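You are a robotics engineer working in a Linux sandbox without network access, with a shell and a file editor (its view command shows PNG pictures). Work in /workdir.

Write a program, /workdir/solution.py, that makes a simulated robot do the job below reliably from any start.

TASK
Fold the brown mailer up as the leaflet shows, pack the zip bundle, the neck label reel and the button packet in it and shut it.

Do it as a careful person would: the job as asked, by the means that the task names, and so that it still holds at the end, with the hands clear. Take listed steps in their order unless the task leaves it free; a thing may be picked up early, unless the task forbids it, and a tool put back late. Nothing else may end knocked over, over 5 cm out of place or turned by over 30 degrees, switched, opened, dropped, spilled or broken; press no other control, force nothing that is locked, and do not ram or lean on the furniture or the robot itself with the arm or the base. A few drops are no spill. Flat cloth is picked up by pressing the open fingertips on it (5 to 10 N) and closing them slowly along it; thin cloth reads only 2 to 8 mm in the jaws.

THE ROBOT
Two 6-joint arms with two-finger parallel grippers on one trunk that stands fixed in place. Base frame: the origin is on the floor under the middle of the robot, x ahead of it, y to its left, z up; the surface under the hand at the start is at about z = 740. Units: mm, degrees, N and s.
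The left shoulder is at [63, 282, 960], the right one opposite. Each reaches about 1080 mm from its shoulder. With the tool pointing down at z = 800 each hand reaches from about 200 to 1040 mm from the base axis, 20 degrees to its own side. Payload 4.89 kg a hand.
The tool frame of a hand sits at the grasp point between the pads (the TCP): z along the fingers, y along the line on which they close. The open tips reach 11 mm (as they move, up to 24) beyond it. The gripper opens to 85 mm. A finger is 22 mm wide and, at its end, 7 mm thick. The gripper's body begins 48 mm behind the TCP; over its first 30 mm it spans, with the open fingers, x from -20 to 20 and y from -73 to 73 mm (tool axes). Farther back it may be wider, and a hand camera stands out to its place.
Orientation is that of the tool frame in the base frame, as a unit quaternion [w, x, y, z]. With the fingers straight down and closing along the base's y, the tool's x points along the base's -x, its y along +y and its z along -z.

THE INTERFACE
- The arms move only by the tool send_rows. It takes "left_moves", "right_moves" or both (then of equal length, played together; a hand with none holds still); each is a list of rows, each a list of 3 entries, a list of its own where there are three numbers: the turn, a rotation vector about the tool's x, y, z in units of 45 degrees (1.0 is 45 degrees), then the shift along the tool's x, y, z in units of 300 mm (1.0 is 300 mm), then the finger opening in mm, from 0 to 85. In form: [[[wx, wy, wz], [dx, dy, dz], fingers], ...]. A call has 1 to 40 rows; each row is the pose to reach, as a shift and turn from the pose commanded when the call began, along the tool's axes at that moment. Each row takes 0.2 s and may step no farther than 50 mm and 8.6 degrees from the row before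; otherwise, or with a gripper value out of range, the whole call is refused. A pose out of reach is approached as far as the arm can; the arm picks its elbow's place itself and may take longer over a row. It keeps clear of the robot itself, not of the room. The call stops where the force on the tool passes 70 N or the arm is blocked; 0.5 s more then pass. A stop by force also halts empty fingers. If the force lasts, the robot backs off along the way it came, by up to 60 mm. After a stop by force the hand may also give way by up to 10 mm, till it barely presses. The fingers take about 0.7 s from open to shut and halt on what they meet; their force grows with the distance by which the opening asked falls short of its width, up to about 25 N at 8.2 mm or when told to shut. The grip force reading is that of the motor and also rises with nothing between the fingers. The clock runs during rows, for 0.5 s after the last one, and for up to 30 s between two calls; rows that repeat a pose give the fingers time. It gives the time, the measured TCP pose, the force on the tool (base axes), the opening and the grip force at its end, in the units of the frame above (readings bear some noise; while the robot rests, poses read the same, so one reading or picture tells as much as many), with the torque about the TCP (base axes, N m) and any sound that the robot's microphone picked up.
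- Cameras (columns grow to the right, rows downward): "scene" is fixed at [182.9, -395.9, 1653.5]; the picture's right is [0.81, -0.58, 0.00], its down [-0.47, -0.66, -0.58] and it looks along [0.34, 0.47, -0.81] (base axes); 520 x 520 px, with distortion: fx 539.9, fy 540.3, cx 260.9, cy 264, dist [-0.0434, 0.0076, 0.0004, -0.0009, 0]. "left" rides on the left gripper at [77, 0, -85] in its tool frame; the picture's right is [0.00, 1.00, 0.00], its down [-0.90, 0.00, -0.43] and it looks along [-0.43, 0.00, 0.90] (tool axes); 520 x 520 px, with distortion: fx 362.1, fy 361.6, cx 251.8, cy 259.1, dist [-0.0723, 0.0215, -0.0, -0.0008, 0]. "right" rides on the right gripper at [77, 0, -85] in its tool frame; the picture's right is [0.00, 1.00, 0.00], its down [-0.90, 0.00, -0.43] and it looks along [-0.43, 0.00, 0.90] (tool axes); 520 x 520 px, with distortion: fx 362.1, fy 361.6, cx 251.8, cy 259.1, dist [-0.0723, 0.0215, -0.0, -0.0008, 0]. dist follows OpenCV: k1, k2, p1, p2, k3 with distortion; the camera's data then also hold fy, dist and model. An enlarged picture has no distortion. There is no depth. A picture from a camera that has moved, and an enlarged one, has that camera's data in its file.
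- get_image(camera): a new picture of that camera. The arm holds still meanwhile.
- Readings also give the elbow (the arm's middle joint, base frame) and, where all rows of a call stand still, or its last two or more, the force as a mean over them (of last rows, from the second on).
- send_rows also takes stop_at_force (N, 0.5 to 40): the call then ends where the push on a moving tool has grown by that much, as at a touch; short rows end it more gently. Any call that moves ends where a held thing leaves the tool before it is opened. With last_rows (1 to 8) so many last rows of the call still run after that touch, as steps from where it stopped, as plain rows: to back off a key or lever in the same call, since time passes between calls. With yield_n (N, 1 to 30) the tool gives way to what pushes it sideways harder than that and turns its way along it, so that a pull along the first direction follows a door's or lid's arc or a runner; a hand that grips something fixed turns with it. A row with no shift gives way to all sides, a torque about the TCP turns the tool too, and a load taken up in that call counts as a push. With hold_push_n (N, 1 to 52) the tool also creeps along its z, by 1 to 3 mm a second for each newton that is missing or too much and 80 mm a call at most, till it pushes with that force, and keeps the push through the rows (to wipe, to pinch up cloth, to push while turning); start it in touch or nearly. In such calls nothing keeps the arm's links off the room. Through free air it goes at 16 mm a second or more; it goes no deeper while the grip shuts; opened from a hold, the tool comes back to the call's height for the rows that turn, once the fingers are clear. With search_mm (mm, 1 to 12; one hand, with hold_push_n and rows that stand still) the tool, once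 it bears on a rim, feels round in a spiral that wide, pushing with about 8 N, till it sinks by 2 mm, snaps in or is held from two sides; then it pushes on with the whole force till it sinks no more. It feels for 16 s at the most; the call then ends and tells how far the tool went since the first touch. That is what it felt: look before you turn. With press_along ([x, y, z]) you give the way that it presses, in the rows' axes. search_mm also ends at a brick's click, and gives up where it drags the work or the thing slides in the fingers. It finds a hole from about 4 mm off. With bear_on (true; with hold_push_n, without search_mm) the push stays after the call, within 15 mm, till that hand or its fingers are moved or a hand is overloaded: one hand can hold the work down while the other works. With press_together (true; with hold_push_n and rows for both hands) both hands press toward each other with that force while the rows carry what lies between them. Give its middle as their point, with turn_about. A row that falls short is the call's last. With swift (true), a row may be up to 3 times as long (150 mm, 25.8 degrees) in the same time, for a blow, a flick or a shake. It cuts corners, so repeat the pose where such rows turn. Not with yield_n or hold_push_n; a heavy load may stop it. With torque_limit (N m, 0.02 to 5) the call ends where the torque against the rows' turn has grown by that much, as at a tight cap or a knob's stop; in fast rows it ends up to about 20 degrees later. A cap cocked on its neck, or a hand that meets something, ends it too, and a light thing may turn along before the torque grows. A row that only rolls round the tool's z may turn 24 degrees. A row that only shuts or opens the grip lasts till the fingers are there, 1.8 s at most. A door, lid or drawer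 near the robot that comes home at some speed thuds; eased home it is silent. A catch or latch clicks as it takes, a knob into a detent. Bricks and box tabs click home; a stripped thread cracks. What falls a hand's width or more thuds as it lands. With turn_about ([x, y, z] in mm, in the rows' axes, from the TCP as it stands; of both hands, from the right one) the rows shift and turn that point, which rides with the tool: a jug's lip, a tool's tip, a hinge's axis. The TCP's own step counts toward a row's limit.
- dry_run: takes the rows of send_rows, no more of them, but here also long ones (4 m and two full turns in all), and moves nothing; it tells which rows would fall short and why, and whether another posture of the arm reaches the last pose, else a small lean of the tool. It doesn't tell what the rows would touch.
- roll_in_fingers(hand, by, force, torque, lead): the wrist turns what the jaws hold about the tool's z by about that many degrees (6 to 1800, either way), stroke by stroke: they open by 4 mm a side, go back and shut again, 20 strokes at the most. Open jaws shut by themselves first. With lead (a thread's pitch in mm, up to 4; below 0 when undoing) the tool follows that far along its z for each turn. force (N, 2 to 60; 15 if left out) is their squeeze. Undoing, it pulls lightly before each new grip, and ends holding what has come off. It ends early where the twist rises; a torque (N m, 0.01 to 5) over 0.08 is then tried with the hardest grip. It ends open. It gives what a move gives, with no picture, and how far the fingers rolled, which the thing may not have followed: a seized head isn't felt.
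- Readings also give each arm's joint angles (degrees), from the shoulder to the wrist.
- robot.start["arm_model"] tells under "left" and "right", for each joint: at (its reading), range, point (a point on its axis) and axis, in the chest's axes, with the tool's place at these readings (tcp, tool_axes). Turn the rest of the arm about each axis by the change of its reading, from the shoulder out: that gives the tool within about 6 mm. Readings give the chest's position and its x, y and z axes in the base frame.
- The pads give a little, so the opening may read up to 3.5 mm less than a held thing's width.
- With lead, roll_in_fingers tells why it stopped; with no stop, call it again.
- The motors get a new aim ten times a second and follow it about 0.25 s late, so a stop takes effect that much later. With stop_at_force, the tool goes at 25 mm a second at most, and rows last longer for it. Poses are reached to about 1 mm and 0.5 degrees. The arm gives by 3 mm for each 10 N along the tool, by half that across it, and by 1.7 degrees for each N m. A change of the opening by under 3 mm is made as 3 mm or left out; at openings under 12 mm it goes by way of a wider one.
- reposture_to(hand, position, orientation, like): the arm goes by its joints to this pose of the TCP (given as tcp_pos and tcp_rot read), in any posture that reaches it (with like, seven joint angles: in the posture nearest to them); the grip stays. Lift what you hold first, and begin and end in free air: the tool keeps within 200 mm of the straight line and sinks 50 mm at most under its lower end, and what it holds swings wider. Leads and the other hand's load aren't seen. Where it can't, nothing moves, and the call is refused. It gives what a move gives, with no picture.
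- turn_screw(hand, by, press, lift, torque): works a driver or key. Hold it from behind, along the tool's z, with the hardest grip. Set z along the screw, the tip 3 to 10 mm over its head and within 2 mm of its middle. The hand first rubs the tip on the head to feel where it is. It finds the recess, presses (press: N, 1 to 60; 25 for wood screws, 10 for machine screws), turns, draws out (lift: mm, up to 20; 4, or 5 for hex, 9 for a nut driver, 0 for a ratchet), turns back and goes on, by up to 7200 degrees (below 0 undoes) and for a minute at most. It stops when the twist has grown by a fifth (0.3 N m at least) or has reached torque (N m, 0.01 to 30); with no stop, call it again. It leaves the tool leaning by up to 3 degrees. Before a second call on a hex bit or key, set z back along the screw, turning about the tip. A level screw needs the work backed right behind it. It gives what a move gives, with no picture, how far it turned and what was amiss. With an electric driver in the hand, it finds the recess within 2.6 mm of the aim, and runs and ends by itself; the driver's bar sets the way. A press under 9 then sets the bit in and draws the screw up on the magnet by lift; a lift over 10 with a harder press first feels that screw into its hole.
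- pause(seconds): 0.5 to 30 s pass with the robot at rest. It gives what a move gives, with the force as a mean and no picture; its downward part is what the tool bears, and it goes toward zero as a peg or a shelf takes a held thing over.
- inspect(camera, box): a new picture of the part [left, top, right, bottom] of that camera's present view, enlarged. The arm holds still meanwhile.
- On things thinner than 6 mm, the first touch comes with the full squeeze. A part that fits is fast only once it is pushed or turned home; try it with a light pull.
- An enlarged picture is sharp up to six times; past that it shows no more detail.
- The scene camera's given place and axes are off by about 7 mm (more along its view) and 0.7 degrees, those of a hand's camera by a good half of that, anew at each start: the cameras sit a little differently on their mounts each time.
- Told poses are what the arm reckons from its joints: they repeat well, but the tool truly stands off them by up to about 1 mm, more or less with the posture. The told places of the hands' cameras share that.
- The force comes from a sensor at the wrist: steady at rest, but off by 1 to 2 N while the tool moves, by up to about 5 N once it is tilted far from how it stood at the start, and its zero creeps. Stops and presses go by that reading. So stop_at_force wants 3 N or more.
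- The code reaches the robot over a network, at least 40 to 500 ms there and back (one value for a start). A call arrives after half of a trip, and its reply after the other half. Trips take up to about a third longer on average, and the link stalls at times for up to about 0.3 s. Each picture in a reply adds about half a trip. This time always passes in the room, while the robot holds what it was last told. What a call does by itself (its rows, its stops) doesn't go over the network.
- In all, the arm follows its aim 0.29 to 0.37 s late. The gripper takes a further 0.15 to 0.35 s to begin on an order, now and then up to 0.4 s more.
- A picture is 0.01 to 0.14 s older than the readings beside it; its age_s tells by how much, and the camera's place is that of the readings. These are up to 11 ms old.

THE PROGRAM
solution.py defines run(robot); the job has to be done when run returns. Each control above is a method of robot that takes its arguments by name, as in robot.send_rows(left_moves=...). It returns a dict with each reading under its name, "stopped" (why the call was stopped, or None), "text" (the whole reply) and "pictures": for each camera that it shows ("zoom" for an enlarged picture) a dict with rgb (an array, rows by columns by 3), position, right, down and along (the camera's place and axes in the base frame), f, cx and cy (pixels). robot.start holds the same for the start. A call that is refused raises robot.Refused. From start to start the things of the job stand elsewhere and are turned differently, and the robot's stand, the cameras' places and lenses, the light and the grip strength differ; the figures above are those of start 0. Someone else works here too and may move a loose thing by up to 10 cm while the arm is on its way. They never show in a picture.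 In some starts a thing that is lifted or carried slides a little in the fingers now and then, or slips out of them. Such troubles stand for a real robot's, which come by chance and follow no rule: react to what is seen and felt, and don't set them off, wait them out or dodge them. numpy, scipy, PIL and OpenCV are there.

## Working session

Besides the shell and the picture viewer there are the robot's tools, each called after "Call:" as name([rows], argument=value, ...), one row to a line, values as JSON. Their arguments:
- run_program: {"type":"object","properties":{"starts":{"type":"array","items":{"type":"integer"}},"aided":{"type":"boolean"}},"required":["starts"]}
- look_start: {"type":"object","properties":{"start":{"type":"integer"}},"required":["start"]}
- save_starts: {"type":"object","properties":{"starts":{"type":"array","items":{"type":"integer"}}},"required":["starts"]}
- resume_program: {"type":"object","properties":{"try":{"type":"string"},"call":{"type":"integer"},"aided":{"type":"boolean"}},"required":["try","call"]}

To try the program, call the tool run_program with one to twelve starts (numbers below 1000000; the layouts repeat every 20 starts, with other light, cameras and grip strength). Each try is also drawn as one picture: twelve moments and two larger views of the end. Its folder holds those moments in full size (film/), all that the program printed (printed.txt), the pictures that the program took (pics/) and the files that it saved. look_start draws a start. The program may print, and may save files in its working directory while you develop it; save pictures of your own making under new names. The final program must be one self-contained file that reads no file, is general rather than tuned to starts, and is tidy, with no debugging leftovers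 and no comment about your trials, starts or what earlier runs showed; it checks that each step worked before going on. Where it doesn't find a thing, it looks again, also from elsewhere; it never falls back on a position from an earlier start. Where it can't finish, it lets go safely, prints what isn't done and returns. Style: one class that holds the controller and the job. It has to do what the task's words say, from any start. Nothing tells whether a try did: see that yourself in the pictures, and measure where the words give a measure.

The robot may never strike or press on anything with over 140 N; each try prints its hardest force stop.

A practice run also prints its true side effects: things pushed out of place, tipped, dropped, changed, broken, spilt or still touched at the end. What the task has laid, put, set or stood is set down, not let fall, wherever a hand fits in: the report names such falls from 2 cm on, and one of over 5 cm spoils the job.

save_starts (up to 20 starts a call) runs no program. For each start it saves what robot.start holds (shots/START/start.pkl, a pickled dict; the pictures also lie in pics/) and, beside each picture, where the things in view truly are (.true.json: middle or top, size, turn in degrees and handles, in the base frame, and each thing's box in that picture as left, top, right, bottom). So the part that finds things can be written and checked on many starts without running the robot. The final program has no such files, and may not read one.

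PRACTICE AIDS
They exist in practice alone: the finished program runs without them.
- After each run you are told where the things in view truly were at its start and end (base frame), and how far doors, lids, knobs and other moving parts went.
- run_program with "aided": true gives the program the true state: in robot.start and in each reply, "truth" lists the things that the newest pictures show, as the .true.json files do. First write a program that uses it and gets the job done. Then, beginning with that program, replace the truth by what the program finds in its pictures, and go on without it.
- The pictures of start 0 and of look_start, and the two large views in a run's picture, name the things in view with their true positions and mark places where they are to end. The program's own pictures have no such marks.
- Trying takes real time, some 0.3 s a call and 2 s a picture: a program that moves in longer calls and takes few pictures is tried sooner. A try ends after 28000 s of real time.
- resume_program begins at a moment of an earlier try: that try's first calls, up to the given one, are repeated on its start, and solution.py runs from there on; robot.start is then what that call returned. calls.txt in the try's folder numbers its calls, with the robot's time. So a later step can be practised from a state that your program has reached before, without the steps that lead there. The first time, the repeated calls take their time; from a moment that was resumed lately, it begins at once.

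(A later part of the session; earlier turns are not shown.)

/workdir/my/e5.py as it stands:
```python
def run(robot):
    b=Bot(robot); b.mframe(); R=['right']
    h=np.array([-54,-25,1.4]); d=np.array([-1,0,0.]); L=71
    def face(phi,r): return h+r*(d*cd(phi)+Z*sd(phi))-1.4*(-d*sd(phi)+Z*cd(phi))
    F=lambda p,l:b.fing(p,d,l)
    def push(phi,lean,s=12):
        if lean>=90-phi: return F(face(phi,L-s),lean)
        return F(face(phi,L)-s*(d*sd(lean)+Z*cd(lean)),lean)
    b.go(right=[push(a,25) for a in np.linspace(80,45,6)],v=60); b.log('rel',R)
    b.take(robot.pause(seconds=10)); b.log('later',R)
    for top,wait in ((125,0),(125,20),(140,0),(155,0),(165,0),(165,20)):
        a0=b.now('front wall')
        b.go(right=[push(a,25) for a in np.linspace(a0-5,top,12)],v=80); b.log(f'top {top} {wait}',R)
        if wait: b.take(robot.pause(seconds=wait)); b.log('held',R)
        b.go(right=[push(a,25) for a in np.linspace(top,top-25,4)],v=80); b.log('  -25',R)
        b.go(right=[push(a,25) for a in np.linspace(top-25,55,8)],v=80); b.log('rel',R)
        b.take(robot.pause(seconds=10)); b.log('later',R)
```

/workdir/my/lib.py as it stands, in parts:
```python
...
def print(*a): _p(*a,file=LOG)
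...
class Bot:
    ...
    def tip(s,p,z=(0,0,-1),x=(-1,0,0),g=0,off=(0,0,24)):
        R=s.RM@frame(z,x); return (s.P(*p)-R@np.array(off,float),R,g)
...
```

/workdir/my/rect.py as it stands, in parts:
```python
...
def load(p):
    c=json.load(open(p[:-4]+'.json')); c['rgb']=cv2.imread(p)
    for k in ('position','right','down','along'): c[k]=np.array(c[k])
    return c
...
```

```bash
cd /workdir; ls runs; grep -v STOP runs/011*/log.txt
```

```text
002_start1
003_start1
004_start1
005_start1
006_start1
007_start1
008_start1
009_start1
010_start1
011_start1
rel | r p[-120.5  -24.1   56.7] e[-0.4  0.9  0. ] F[ 0.4 -1.1  2.2] o0.0 f=66
later | r p[-120.2  -24.1   56.8] e[-0.1  0.9  0.1] F[ 0.3 -1.1  2.1] o0.0 f=66
top 125 0 | r p[-42.  -24.5  67.8] e[-0.7  0.5  0.3] F[-3.3 -0.5  1.7] o0.0 f=124
  -25 | r p[-65.4 -24.6  76.5] e[-0.2  0.4 -0.2] F[-0.9 -1.2  1.7] o0.0 f=100
rel | r p[-110.8  -24.5   64.6] e[ 0.   0.5 -0.2] F[ 0.7 -0.2  1.8] o0.0 f=69
later | r p[-110.6  -24.4   64.7] e[ 0.2  0.6 -0.1] F[1.  0.2 2. ] o0.0 f=69
top 125 20 | r p[-41.5 -24.6  67.5] e[-0.1  0.4  0. ] F[-2.9 -1.7  3.7] o0.0 f=125
held | r p[-41.6 -24.5  67.4] e[-0.2  0.5 -0.1] F[-1.9 -1.8  3.3] o0.0 f=125
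  -25 | r p[-65.2 -24.7  76.1] e[-0.1  0.3 -0.6] F[ 0.3 -1.   1.9] o0.0 f=100
rel | r p[-111.1  -24.3   64.5] e[-0.2  0.7 -0.3] F[ 1.  -0.5  2. ] o0.0 f=74
later | r p[-110.9  -24.2   64.7] e[-0.   0.8 -0.1] F[ 0.9 -0.8  2. ] o0.0 f=74
top 140 0 | r p[-31.4 -24.3  58.8] e[-1.7  0.7  1.5] F[-4.4 -1.4  6.5] o0.0 f=138 lfe=-5 rfe=-5
  -25 | r p[-50.9 -24.6  72.1] e[-0.5  0.4 -0.3] F[-0.7 -0.8  2.4] o0.0 f=115 lfe=-1 rfe=-1
rel | r p[-111.3  -24.2   64.3] e[-0.5  0.8 -0.5] F[ 0.4 -1.2  2.3] o0.0 f=78 lfe=-1 rfe=-1
later | r p[-111.1  -24.1   64.4] e[-0.3  0.9 -0.4] F[ 0.5 -1.4  2.5] o0.0 f=78 lfe=-1 rfe=-1
top 155 0 | r p[-25.  -24.6  50.4] e[-3.8  0.4  5.9] F[-12.9  -4.6  17.3] o0.0 f=148 lfe=-28 rfe=-28
  -25 | r p[-37.6 -24.5  64.4] e[-0.5  0.5 -0. ] F[-0.5 -1.4  2. ] o0.0 f=130 lfe=-18 rfe=-18
rel | r p[-110.5  -24.3   64.9] e[0.4 0.7 0.1] F[ 0.3 -1.   2. ] o0.0 f=83 lfe=-18 rfe=-18
later | r p[-110.8  -24.3   64.4] e[ 0.1  0.7 -0.4] F[-0.1 -1.1  2.6] o0.0 f=83 lfe=-18 rfe=-18
top 165 0 | r p[-20.5 -24.1  42.8] e[-3.1  0.9  7.9] F[-10.3  -5.4  19.9] o0.0 f=157 lfe=-62 rfe=-62
  -25 | r p[-30.2 -24.8  57.4] e[-0.5  0.2  0.1] F[-0.1 -0.6  3. ] o0.0 f=140 lfe=-34 rfe=-34
rel | r p[-110.8  -24.2   64.6] e[ 0.1  0.8 -0.2] F[ 0.6 -0.9  2.4] o0.0 f=88 lfe=-34 rfe=-34
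later | r p[-110.6  -24.2   64.6] e[ 0.3  0.8 -0.2] F[ 0.8 -1.4  1.9] o0.0 f=88 lfe=-34 rfe=-34
top 165 20 | r p[-19.7 -24.3  41.5] e[-2.3  0.7  6.6] F[-9.6 -3.8 17.6] o0.0 f=160 lfe=-72 rfe=-72
held | r p[-19.4 -24.3  41.2] e[-2.   0.7  6.3] F[-8.7 -3.8 17.4] o0.0 f=160 lfe=-74 rfe=-74
  -25 | r p[-30.1 -24.5  57.1] e[-0.4  0.5 -0.2] F[ 0.1 -0.2  1.9] o0.0 f=140 lfe=-43 rfe=-43
rel | r p[-110.5  -24.4   65.2] e[0.3 0.6 0.4] F[ 0.3 -1.   1.7] o0.0 f=96 lfe=-43 rfe=-43
later | r p[-110.9  -24.5   64.7] e[-0.1  0.5 -0.1] F[ 0.4 -1.   2.2] o0.0 f=96 lfe=-43 rfe=-43
```

```bash
cd /workdir
for r in 008 009 010 011; do ls -l --time-style=full-iso runs/$r*/solution.py runs/$r*/log.txt runs/$r*/film.png runs/$r*/pics/000_left.png| awk '{print $7,$9}'; done; ls -l --time-style=full-iso my/e4.py my/e5.py my/tops.png| awk '{print $7,$9}'
```

```text
00:00:00.000000000 runs/008_start1/film.png
03:20:12.149472735 runs/008_start1/log.txt
00:00:00.000000000 runs/008_start1/pics/000_left.png
03:16:15.218382877 runs/008_start1/solution.py
00:00:00.000000000 runs/009_start1/film.png
03:33:46.024199734 runs/009_start1/log.txt
00:00:00.000000000 runs/009_start1/pics/000_left.png
03:24:11.106984472 runs/009_start1/solution.py
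00:00:00.000000000 runs/010_start1/film.png
03:46:06.244057243 runs/010_start1/log.txt
00:00:00.000000000 runs/010_start1/pics/000_left.png
03:35:58.091108702 runs/010_start1/solution.py
00:00:00.000000000 runs/011_start1/film.png
04:02:52.920094037 runs/011_start1/log.txt
03:48:03.113101438 runs/011_start1/solution.py
03:35:37.514266319 my/e4.py
03:47:39.082598710 my/e5.py
03:23:51.844008472 my/tops.png
ls: cannot access 'runs/011*/pics/000_left.png': No such file or directory
```

View /workdir/runs/011_start1/film.png

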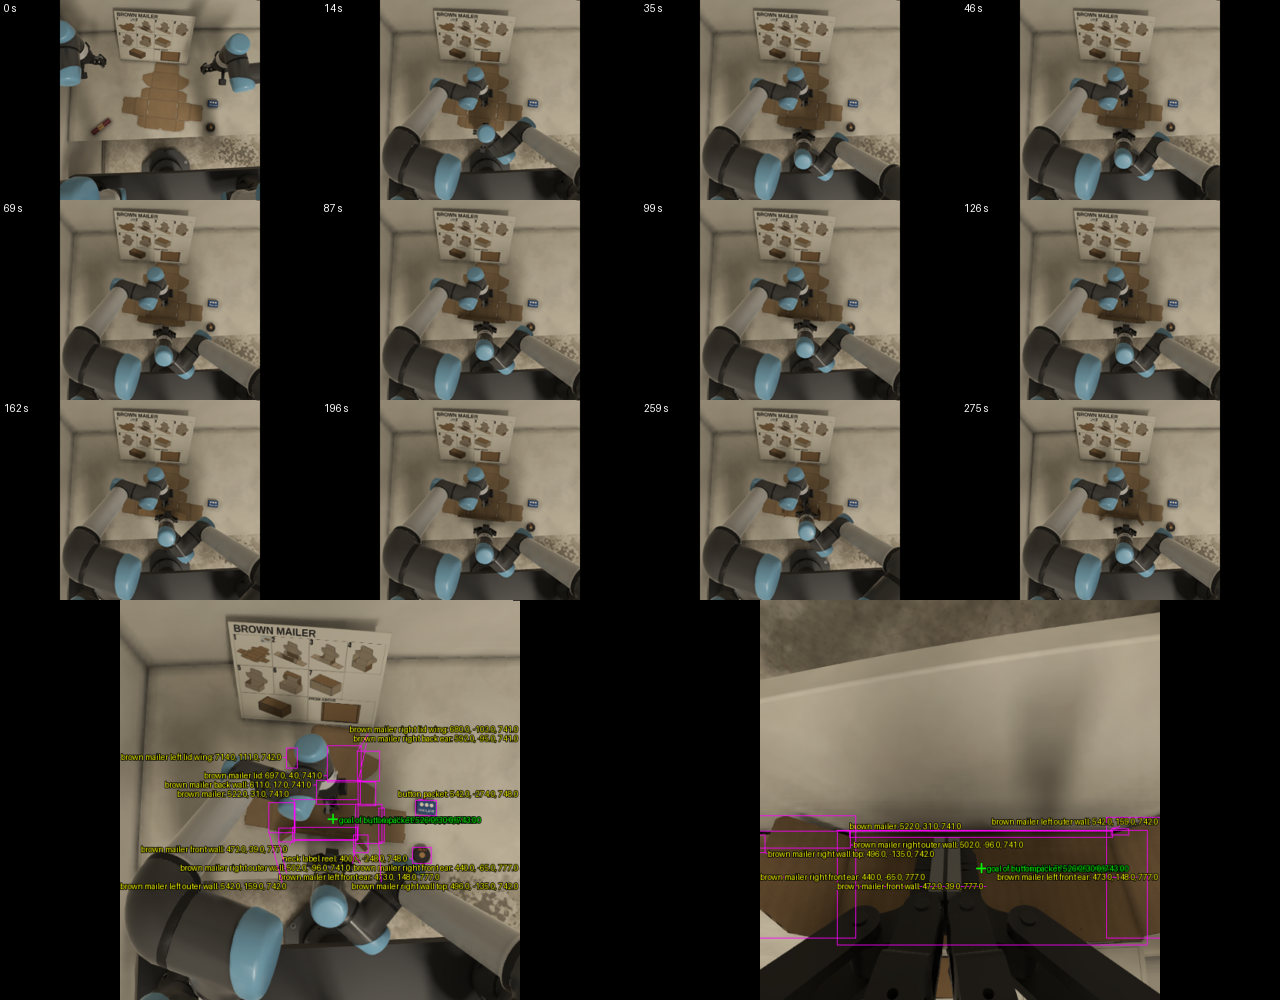

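```bash
cd /workdir
cat > my/u.py <<'E'
import pickle
for i in range(20):
    import json
    T=set()
    for c in ('left','right','scene'):
        T|={t['name'] for t in json.load(open(f'shots/{i}/pics/000_{c}.true.json'))['things'] if 'now' in t}
    allp={'brown mailer '+x for x in ['front wall','back wall','lid','tuck flap']+[s+' '+p for s in('left','right') for p in('front ear','back ear','outer wall','wall top','inner wall','lid wing')]}
    print(i,[x[13:] for x in sorted(allp-T)])
E
python3 my/u.py
```

```text
0 ['front wall', 'left front ear', 'right back ear', 'right front ear', 'right lid wing']
1 ['front wall', 'left front ear', 'left lid wing', 'left outer wall', 'right front ear']
2 ['back wall', 'front wall', 'left lid wing', 'lid', 'tuck flap']
3 ['left lid wing', 'lid', 'right back ear', 'right lid wing', 'tuck flap']
4 ['back wall', 'front wall', 'lid', 'right front ear', 'right outer wall', 'tuck flap']
5 ['front wall', 'left front ear', 'right back ear', 'right front ear', 'right lid wing']
6 ['front wall', 'right front ear', 'right inner wall', 'right outer wall', 'right wall top']
7 ['back wall', 'front wall', 'lid', 'right lid wing', 'tuck flap']
8 ['left lid wing', 'right inner wall', 'right outer wall', 'right wall top']
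9 ['front wall', 'lid', 'right front ear', 'right outer wall', 'tuck flap']
10 ['left back ear', 'left inner wall', 'left lid wing', 'left wall top', 'right inner wall']
11 ['back wall', 'front wall', 'left front ear', 'right front ear', 'tuck flap']
12 ['lid', 'right front ear', 'right lid wing', 'right outer wall', 'tuck flap']
13 ['lid', 'right back ear', 'right lid wing', 'right outer wall', 'tuck flap']
14 ['front wall', 'lid', 'right front ear', 'right lid wing', 'tuck flap']
15 ['back wall', 'front wall', 'right front ear', 'right inner wall', 'right outer wall', 'right wall top']
16 ['back wall', 'front wall', 'left front ear', 'right front ear', 'tuck flap']
17 ['back wall', 'left front ear', 'lid', 'right lid wing', 'tuck flap']
18 ['back wall', 'front wall', 'left front ear', 'lid', 'tuck flap']
19 ['front wall', 'lid', 'right front ear', 'right outer wall', 'tuck flap']
```

```bash
cd /workdir; ls; cat my/lib.py; cat my/e4.py; cat my/mk.sh; ls my
```

```text
my
pics
runs
shots
solution.py
start0
import numpy as np, cv2
from scipy.spatial.transform import Rotation as Rot
HANDS=('left','right')
LOG=open('log.txt','w',buffering=1)
_p=print
def print(*a): _p(*a,file=LOG)
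np.set_printoptions(suppress=True,precision=1,linewidth=200)
def rot(axis,deg):
    a=np.array(axis,float); return Rot.from_rotvec(a/np.linalg.norm(a)*np.radians(deg)).as_matrix()
def unit(v):
    v=np.array(v,float); return v/np.linalg.norm(v)
def frame(z,x):
    z=unit(z); x=np.array(x,float); x=unit(x-z*(x@z)); return np.stack([x,np.cross(z,x),z],1)
DOWN=frame([0,0,-1],[-1,0,0])
def ang(Ra,Rb): return np.degrees(Rot.from_matrix(Ra.T@Rb).magnitude())
class Bot:
    def __init__(s,robot):
        s.robot=robot; s.r=robot.start; s.cmd={}; s.grip={}; s.T={}
        for h in HANDS:
            s.sync(h); s.grip[h]=float(np.clip(s.r[h+'_opening'],0,85))
            if s.grip[h]<5: s.grip[h]=0
        s.take(s.r); s.n=0
    def take(s,r):
        if 'left_tcp_pos' in r: s.r=r
        t=r.get('truth')
        if t:
            if isinstance(t,dict): t=t['things']
            for x in t: s.T[x['name'].replace('brown mailer ','')]=x
            s.seen=[x['name'].replace('brown mailer ','') for x in t]
        return r
    def pose(s,h):
        q=s.r[h+'_tcp_rot']; return np.array(s.r[h+'_tcp_pos'],float),Rot.from_quat([q[1],q[2],q[3],q[0]]).as_matrix()
    def force(s,h): return np.array(s.r[h+'_force'])
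    def sync(s,h): s.cmd[h]=s.pose(h)
    def go(s,left=None,right=None,v=150,w=40,**kw):
        # each: list of (p,R,g)
        W={h:x for h,x in (('left',left),('right',right)) if x is not None}
        n=max(len(x) for x in W.values())
        cur={h:(*s.cmd[h],s.grip[h]) for h in W}; rows={h:[] for h in W}
        for i in range(n):
            nxt={}
            for h,x in W.items():
                t=x[min(i,len(x)-1)]; t=list(t)+[None]*(3-len(t))
                nxt[h]=tuple(cur[h][j] if t[j] is None else t[j] for j in range(3))
            k=max(1,*[int(np.ceil(max(np.linalg.norm(nxt[h][0]-cur[h][0])/(v*.2),ang(nxt[h][1],cur[h][1])/(w*.2))-1e-6)) for h in W])
            for h in W:
                rv=Rot.from_matrix(cur[h][1].T@nxt[h][1]).as_rotvec()
                for j in range(1,k+1):
                    f=j/k; rows[h].append((cur[h][0]+f*(np.array(nxt[h][0])-cur[h][0]),cur[h][1]@Rot.from_rotvec(rv*f).as_matrix(),nxt[h][2]))
            cur={h:(np.array(nxt[h][0],float),nxt[h][1],nxt[h][2]) for h in W}
        N=len(next(iter(rows.values())))
        for a in range(0,N,40):
            args={}; st=dict(s.cmd)
            for h in W:
                p0,R0=s.cmd[h]
                args[h+'_moves']=[[(Rot.from_matrix(R0.T@R).as_rotvec()/(np.pi/4)).tolist(),(R0.T@(p-p0)/300).tolist(),float(g)] for p,R,g in rows[h][a:a+40]]
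            r=s.take(s.robot.send_rows(**args,**kw))
            for h in W:
                p,R,g=rows[h][a:a+40][-1]; s.cmd[h]=(p,R); s.grip[h]=g
                if r['stopped']:
                    m=s.pose(h); pts=[st[h]]+[x[:2] for x in rows[h][a:a+40]]; best=None
                    for (pa,Ra),(pb,Rb) in zip(pts,pts[1:]):
                        d=pb-pa; f=np.clip((m[0]-pa)@d/max(d@d,1e-9),0,1); q=pa+f*d; e=np.linalg.norm(q-m[0])
                        if best is None or e<best[0]: best=(e,q,Ra@Rot.from_rotvec(f*Rot.from_matrix(Ra.T@Rb).as_rotvec()).as_matrix())
                    s.cmd[h]=best[1:]
                elif 'hold_push_n' in kw or 'yield_n' in kw: s.sync(h)
            if r['stopped']:
                print('STOP',r['stopped'][:70]); break
        return r
    def snap(s,name,cam,box=None):
        r=s.take(s.robot.inspect(camera=cam,box=box) if box is not None else s.robot.get_image(camera=cam))
        p=r['pictures']['zoom' if box is not None else cam]
        s.n+=1
        cv2.imwrite(f's{s.n:02d}_{name}.png',p['rgb'][:,:,::-1]); return p
    def log(s,tag='',hs=HANDS):
        M=s.RM.T
        print(tag,*[f"| {h[0]} p{M@(s.pose(h)[0]-s.c)} e{M@(s.pose(h)[0]-s.cmd[h][0])} F{M@s.force(h)} o{s.r[h+'_opening']}" for h in hs if h],s.angs())
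    def angs(s):
        sh=lambda k:''.join({'wing':'Wing','wall':'','lid':'Lid','flap':'Flap','ear':'e','outer':'O','inner':'I','top':'T'}.get(w,w[0]) for w in k.split())
        return ' '.join(f"{sh(k)}={s.T[k]['now']:.0f}" for k in sorted(s.seen) if 'now' in s.T[k] and abs(s.T[k]['now'])>0.5)
    def mframe(s):
        c=np.array(s.T['brown mailer']['centre'],float); a0=np.radians(s.T['brown mailer']['yaw']+90)
        s.c=np.array([c[0],c[1],740.]); s.a=a0; s.RM=rot([0,0,1],np.degrees(a0))
    def P(s,u,v,z): return s.c+s.RM@np.array([u,v,z],float)
    def tip(s,p,z=(0,0,-1),x=(-1,0,0),g=0,off=(0,0,24)):
        R=s.RM@frame(z,x); return (s.P(*p)-R@np.array(off,float),R,g)
    def angles(s,tag=''):
        sh=lambda k:''.join(w[0] if w not in('wing','wall','lid','flap') else w[:2] for w in k.split())
        m=s.T['brown mailer']
        print(tag,'ANG',m['centre'],m['yaw'],m['tilt'],{k:round(s.T[k]['now']) for k in s.seen if 'now' in s.T[k] and abs(s.T[k]['now'])>0.5})
    def hold(s,h,p,z,x,g=0,F=30):
        off=(0,0,24 if g<10 else 11 if g>80 else 22)
        s.go(**{h:[s.tip((*p,110),z,x,g,off),s.tip((*p,14),z,x,g,off)]})
        s.go(**{h:[s.tip((*p,-5),z,x,g,off)]},v=10,stop_at_force=8)
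        s.go(**{h:[(None,)]*5},hold_push_n=F,bear_on=True)
    def fing(s,p,d,lean,side=1):
        # tip edge at p, finger leaning outward (along d) by lean; side=1: camera on the outer side
        d=np.array(d,float); t=np.radians(lean); f=d*np.sin(t)+np.array([0,0,np.cos(t)])
        return s.tip(p,-f,d*side,0,(-11*side,0,23.8))
    def now(s,k): return s.T[k]['now']
Z=np.array([0,0,1.])
def sd(a): return np.sin(np.radians(a))
def cd(a): return np.cos(np.radians(a))
def run(robot):
    b=Bot(robot); b.mframe(); R=['right']
    b.hold('left',(35,-25),(-0.3,-0.3,-1),(0,1,0),F=45)
    b.snap('edge','scene',[220,290,290,360])
    h=np.array([-54,-25,1.4]); d=np.array([-1,0,0.]); L=71
    def face(phi,r): return h+r*(d*cd(phi)+Z*sd(phi))-1.4*(-d*sd(phi)+Z*cd(phi))
    F=lambda p,l:b.fing(p,d,l)
    b.go(right=[F(face(0,L+6)+100*Z,0),F(face(0,L+6)+6*Z,0)])
    b.go(right=[F(face(0,L+6)-5*Z,0)],v=5,stop_at_force=4)
    z0=(b.cmd['right'][0]-F(face(0,L+6),0)[0])[2]-0.4; print('z0',z0)
    b.go(right=[F(face(0,L-6.5)+z0*Z,0)],v=5); b.log('push',R)
    for seg in ((2,5,10),(15,20,25,30),(35,40,45),(50,55,60)):
        b.go(right=[F(face(a,L-6.5)+z0*Z,0) for a in seg],v=20); b.log(seg[-1],R)
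    b.go(right=[F(face(a,L-6.5+(60-a)*.3),0) for a in (50,40,30)]+[F(face(30,L+10),0)],v=50); b.log('rel',R)
    def push(phi,lean,s=12):
        if lean>=90-phi: return F(face(phi,L-s),lean)
        return F(face(phi,L)-s*(d*sd(lean)+Z*cd(lean)),lean)
    a0=b.now('front wall')
    if a0<20: return
    b.go(right=[F(face(30,L+10)-12*Z,25),push(a0-8,25)],v=60)
    for top in (70,90,105,115,125):
        a0=b.now('front wall')
        b.go(right=[push(a,25) for a in np.linspace(a0-5,top,12)],v=60); b.log(f'top {top}',R)
        if top==90:
            b.take(robot.pause(seconds=10)); b.log('held',R)
        b.go(right=[push(a,25) for a in np.linspace(top,top-45,6)],v=60); b.log('rel',R)
        b.take(robot.pause(seconds=5)); b.log('later',R)
    b.take(robot.pause(seconds=30)); b.log('later',R)
    b.take(robot.pause(seconds=30)); b.log('later',R)
    b.snap('end','scene',[190,240,330,380])
#!/bin/bash
# concatenates the lib and an experiment into solution.py
cat /workdir/my/lib.py "$@" > /workdir/solution.py
blank.png
e1.py
e2.py
e3.py
e4.py
e5.py
geo.py
leaf.png
lib.py
m.png
mk.sh
mont.py
r1.png
r1.py
rect.py
scenes0.png
scenes12.png
scenes18.png
scenes6.png
tab.py
tops.png
tops.py
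u.py
```

View /workdir/start0/pics/000_scene.png

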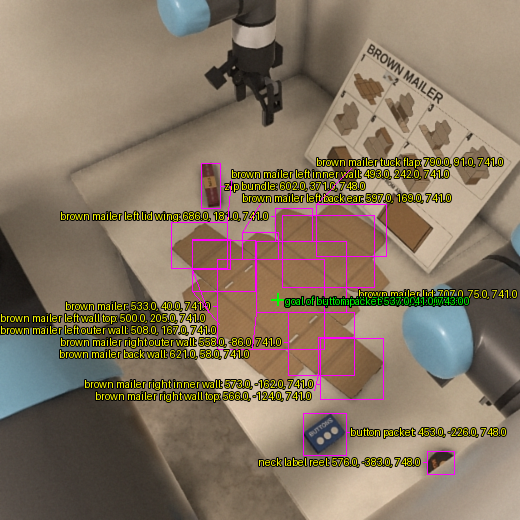

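View /workdir/my/leaf.png

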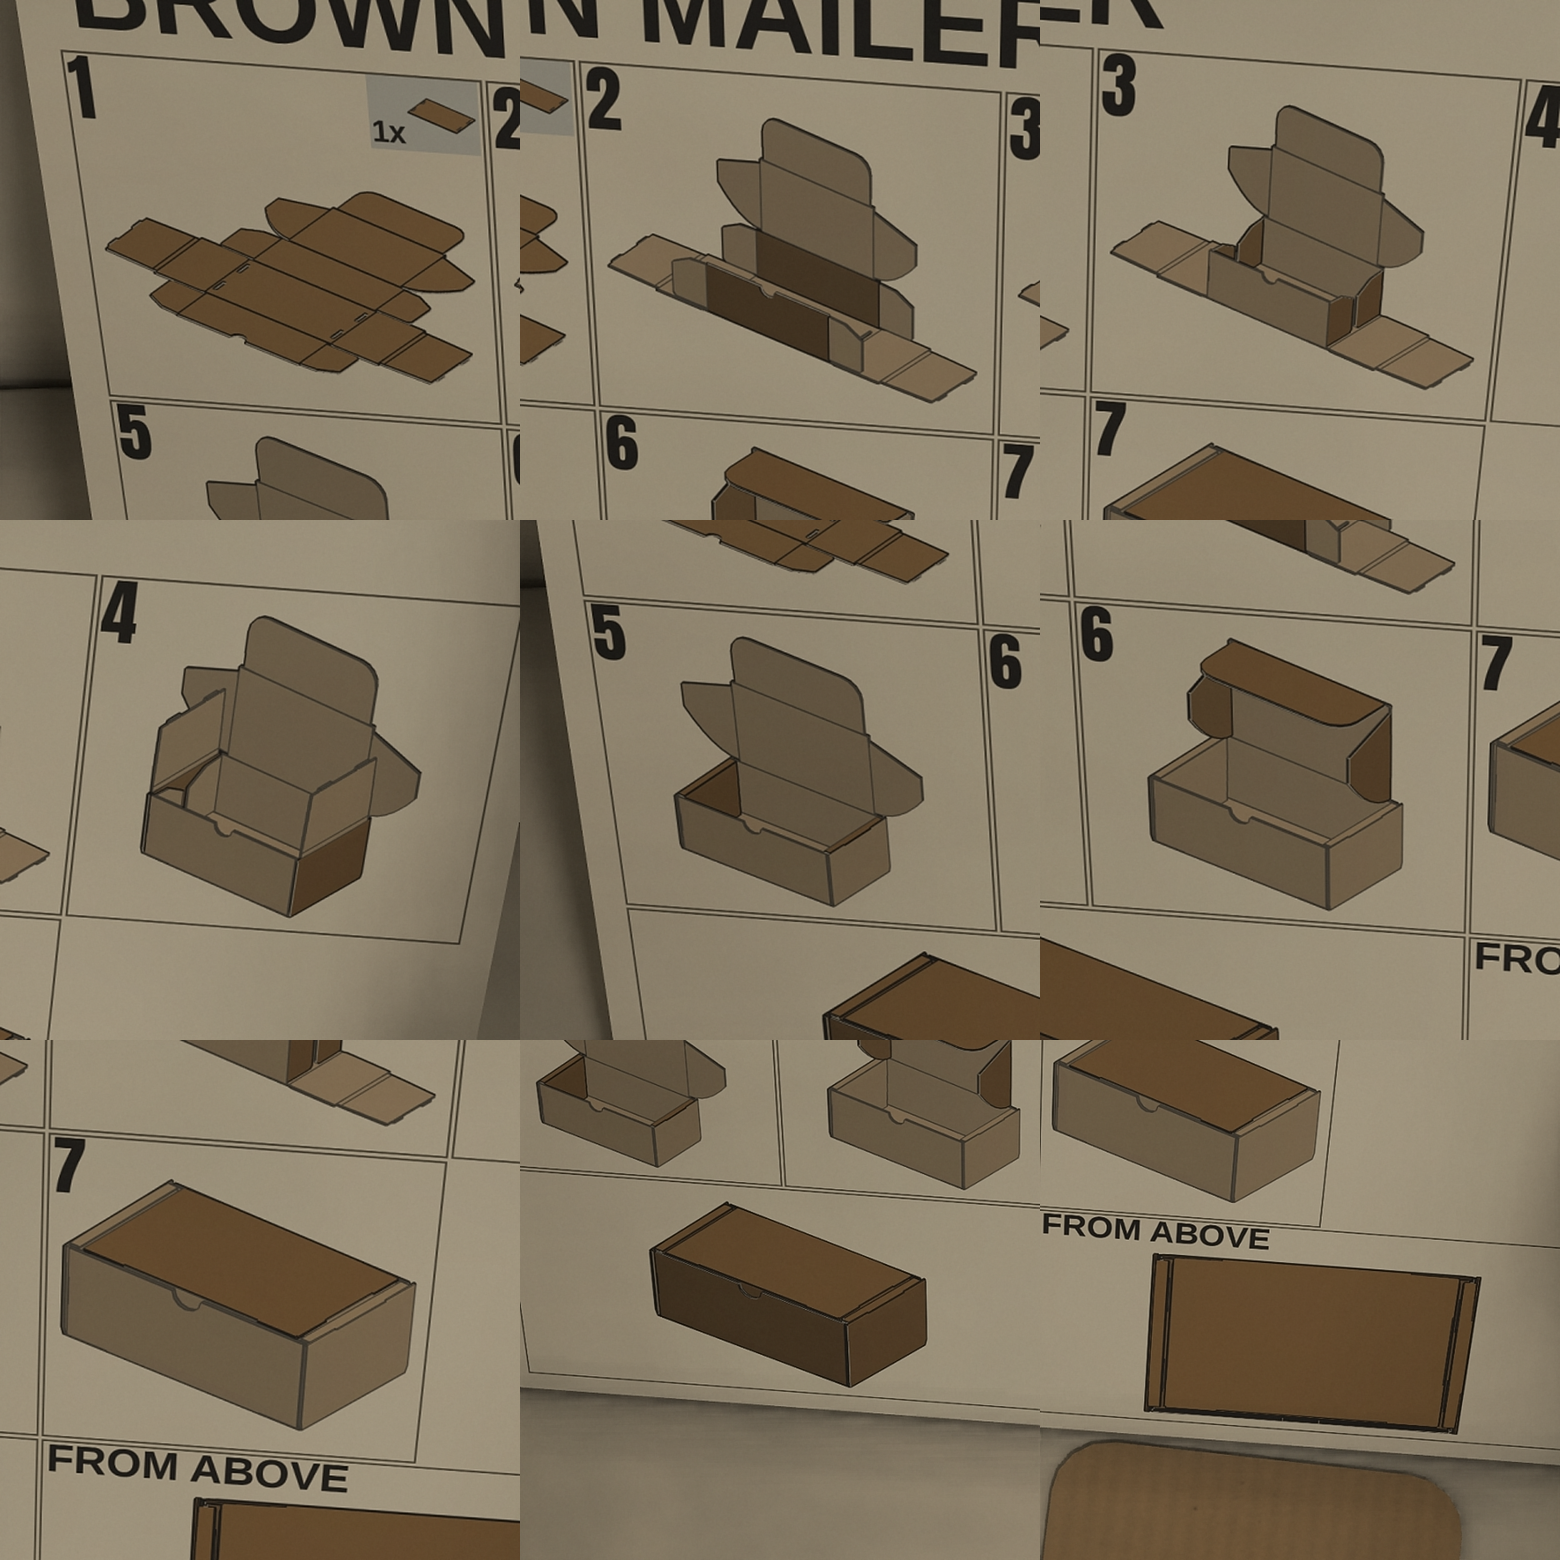

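```bash
cd /workdir; cat my/e5.py; cat my/rect.py; cat my/geo.py | head -60; cat my/tab.py; ls runs runs/011* ; cat my/mont.py
```

```text
def run(robot):
    b=Bot(robot); b.mframe(); R=['right']
    h=np.array([-54,-25,1.4]); d=np.array([-1,0,0.]); L=71
    def face(phi,r): return h+r*(d*cd(phi)+Z*sd(phi))-1.4*(-d*sd(phi)+Z*cd(phi))
    F=lambda p,l:b.fing(p,d,l)
    def push(phi,lean,s=12):
        if lean>=90-phi: return F(face(phi,L-s),lean)
        return F(face(phi,L)-s*(d*sd(lean)+Z*cd(lean)),lean)
    b.go(right=[push(a,25) for a in np.linspace(80,45,6)],v=60); b.log('rel',R)
    b.take(robot.pause(seconds=10)); b.log('later',R)
    for top,wait in ((125,0),(125,20),(140,0),(155,0),(165,0),(165,20)):
        a0=b.now('front wall')
        b.go(right=[push(a,25) for a in np.linspace(a0-5,top,12)],v=80); b.log(f'top {top} {wait}',R)
        if wait: b.take(robot.pause(seconds=wait)); b.log('held',R)
        b.go(right=[push(a,25) for a in np.linspace(top,top-25,4)],v=80); b.log('  -25',R)
        b.go(right=[push(a,25) for a in np.linspace(top-25,55,8)],v=80); b.log('rel',R)
        b.take(robot.pause(seconds=10)); b.log('later',R)
import json,cv2,numpy as np,glob,sys
def load(p):
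    c=json.load(open(p[:-4]+'.json')); c['rgb']=cv2.imread(p)
    for k in ('position','right','down','along'): c[k]=np.array(c[k])
    return c
def proj(c,P):
    d=P-c['position']; x=d@c['right']; y=d@c['down']; z=d@c['along']
    x=x/z;y=y/z
    if c.get('dist') is not None:
        k1,k2,p1,p2,k3=c['dist']; r2=x*x+y*y; f=1+k1*r2+k2*r2*r2+k3*r2**3
        x,y=x*f+2*p1*x*y+p2*(r2+2*x*x), y*f+p1*(r2+2*y*y)+2*p2*x*y
    return np.stack([c['cx']+c['f']*x,c['cy']+c.get('fy',c['f'])*y],-1)
import json, numpy as np, collections
# part geometry in mailer frame: u = toward lid, v = left
acc=collections.defaultdict(lambda: collections.defaultdict(list))
for i in range(20):
    T={}
    for c in ('left','right','scene'):
        for t in json.load(open(f'shots/{i}/pics/000_{c}.true.json'))['things']: T[t['name']]=t
    m=T['brown mailer']; c=np.array(m['centre'])
    a=np.radians(m['yaw']+90)
    if 'brown mailer tuck flap' in T:
        d=np.array(T['brown mailer tuck flap']['centre'])-c; a=np.arctan2(d[1],d[0])
    R=np.array([[np.cos(a),np.sin(a),0],[-np.sin(a),np.cos(a),0],[0,0,1]])
    for k,t in T.items():
        if k.startswith('brown mailer '):
            for f in ('centre','pivot','top'):
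                if f in t: acc[k][f].append(R@(np.array(t[f])-c))
            if 'handles' in t: acc[k]['h'].append(R@(np.array(t['handles'][0])-c))
            if 'axis' in t: acc[k]['ax'].append(R@np.array(t['axis']))
for k in sorted(acc):
    print(k,len(list(acc[k].values())[0]),{f:np.round(np.mean(v,0),1).tolist() for f,v in acc[k].items()})
import json, pickle, numpy as np
for i in range(20):
    T={}
    for c in ('left','right','scene'):
        for t in json.load(open(f'shots/{i}/pics/000_{c}.true.json'))['things']: T[t['name']]=t
    s=pickle.load(open(f'shots/{i}/start.pkl','rb'))
    m=T['brown mailer']
    print(i,'mailer',m['centre'],m['size'],m['yaw'],'in',T['brown mailer inside']['size'], 'chest',s['chest position'], 'L',s['left_tcp_pos'],'R',s['right_tcp_pos'])
    for k,t in T.items():
        if not k.startswith('brown mailer'): print('     ',k,t.get('centre'),t.get('size'),t.get('yaw'))
runs:
002_start1
003_start1
004_start1
005_start1
006_start1
007_start1
008_start1
009_start1
010_start1
011_start1

runs/011_start1:
calls.txt
film
film.png
log.txt
printed.txt
solution.py
import sys,glob,cv2,numpy as np,os
# usage: mont.py rundir [cols] [size] [pattern]
d=sys.argv[1]; cols=int(sys.argv[2]) if len(sys.argv)>2 else 4; sz=int(sys.argv[3]) if len(sys.argv)>3 else 390
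pat=sys.argv[4] if len(sys.argv)>4 else 's[0-9]*.png'
d=sorted(glob.glob(f'/workdir/runs/{d}*'))[0] if not os.path.isdir(d) else d
fs=[f for p in pat.split(',') for f in sorted(glob.glob(d+'/'+p))]
ims=[]
for f in fs:
    im=cv2.imread(f); im=np.clip(im*(215/np.percentile(im,98)),0,255).astype(np.uint8)
    k=sz/max(im.shape[:2]); im=cv2.resize(im,None,fx=k,fy=k,interpolation=cv2.INTER_AREA if k<1 else cv2.INTER_CUBIC)
    c=np.zeros((sz,sz,3),np.uint8); c[:im.shape[0],:im.shape[1]]=im[:sz,:sz]
    cv2.putText(c,os.path.basename(f)[:-4],(4,14),0,0.5,(0,255,255),1); ims.append(c)
while len(ims)%cols: ims.append(np.zeros((sz,sz,3),np.uint8))
cv2.imwrite('/workdir/my/m.png',np.vstack([np.hstack(ims[i:i+cols]) for i in range(0,len(ims),cols)]))
```

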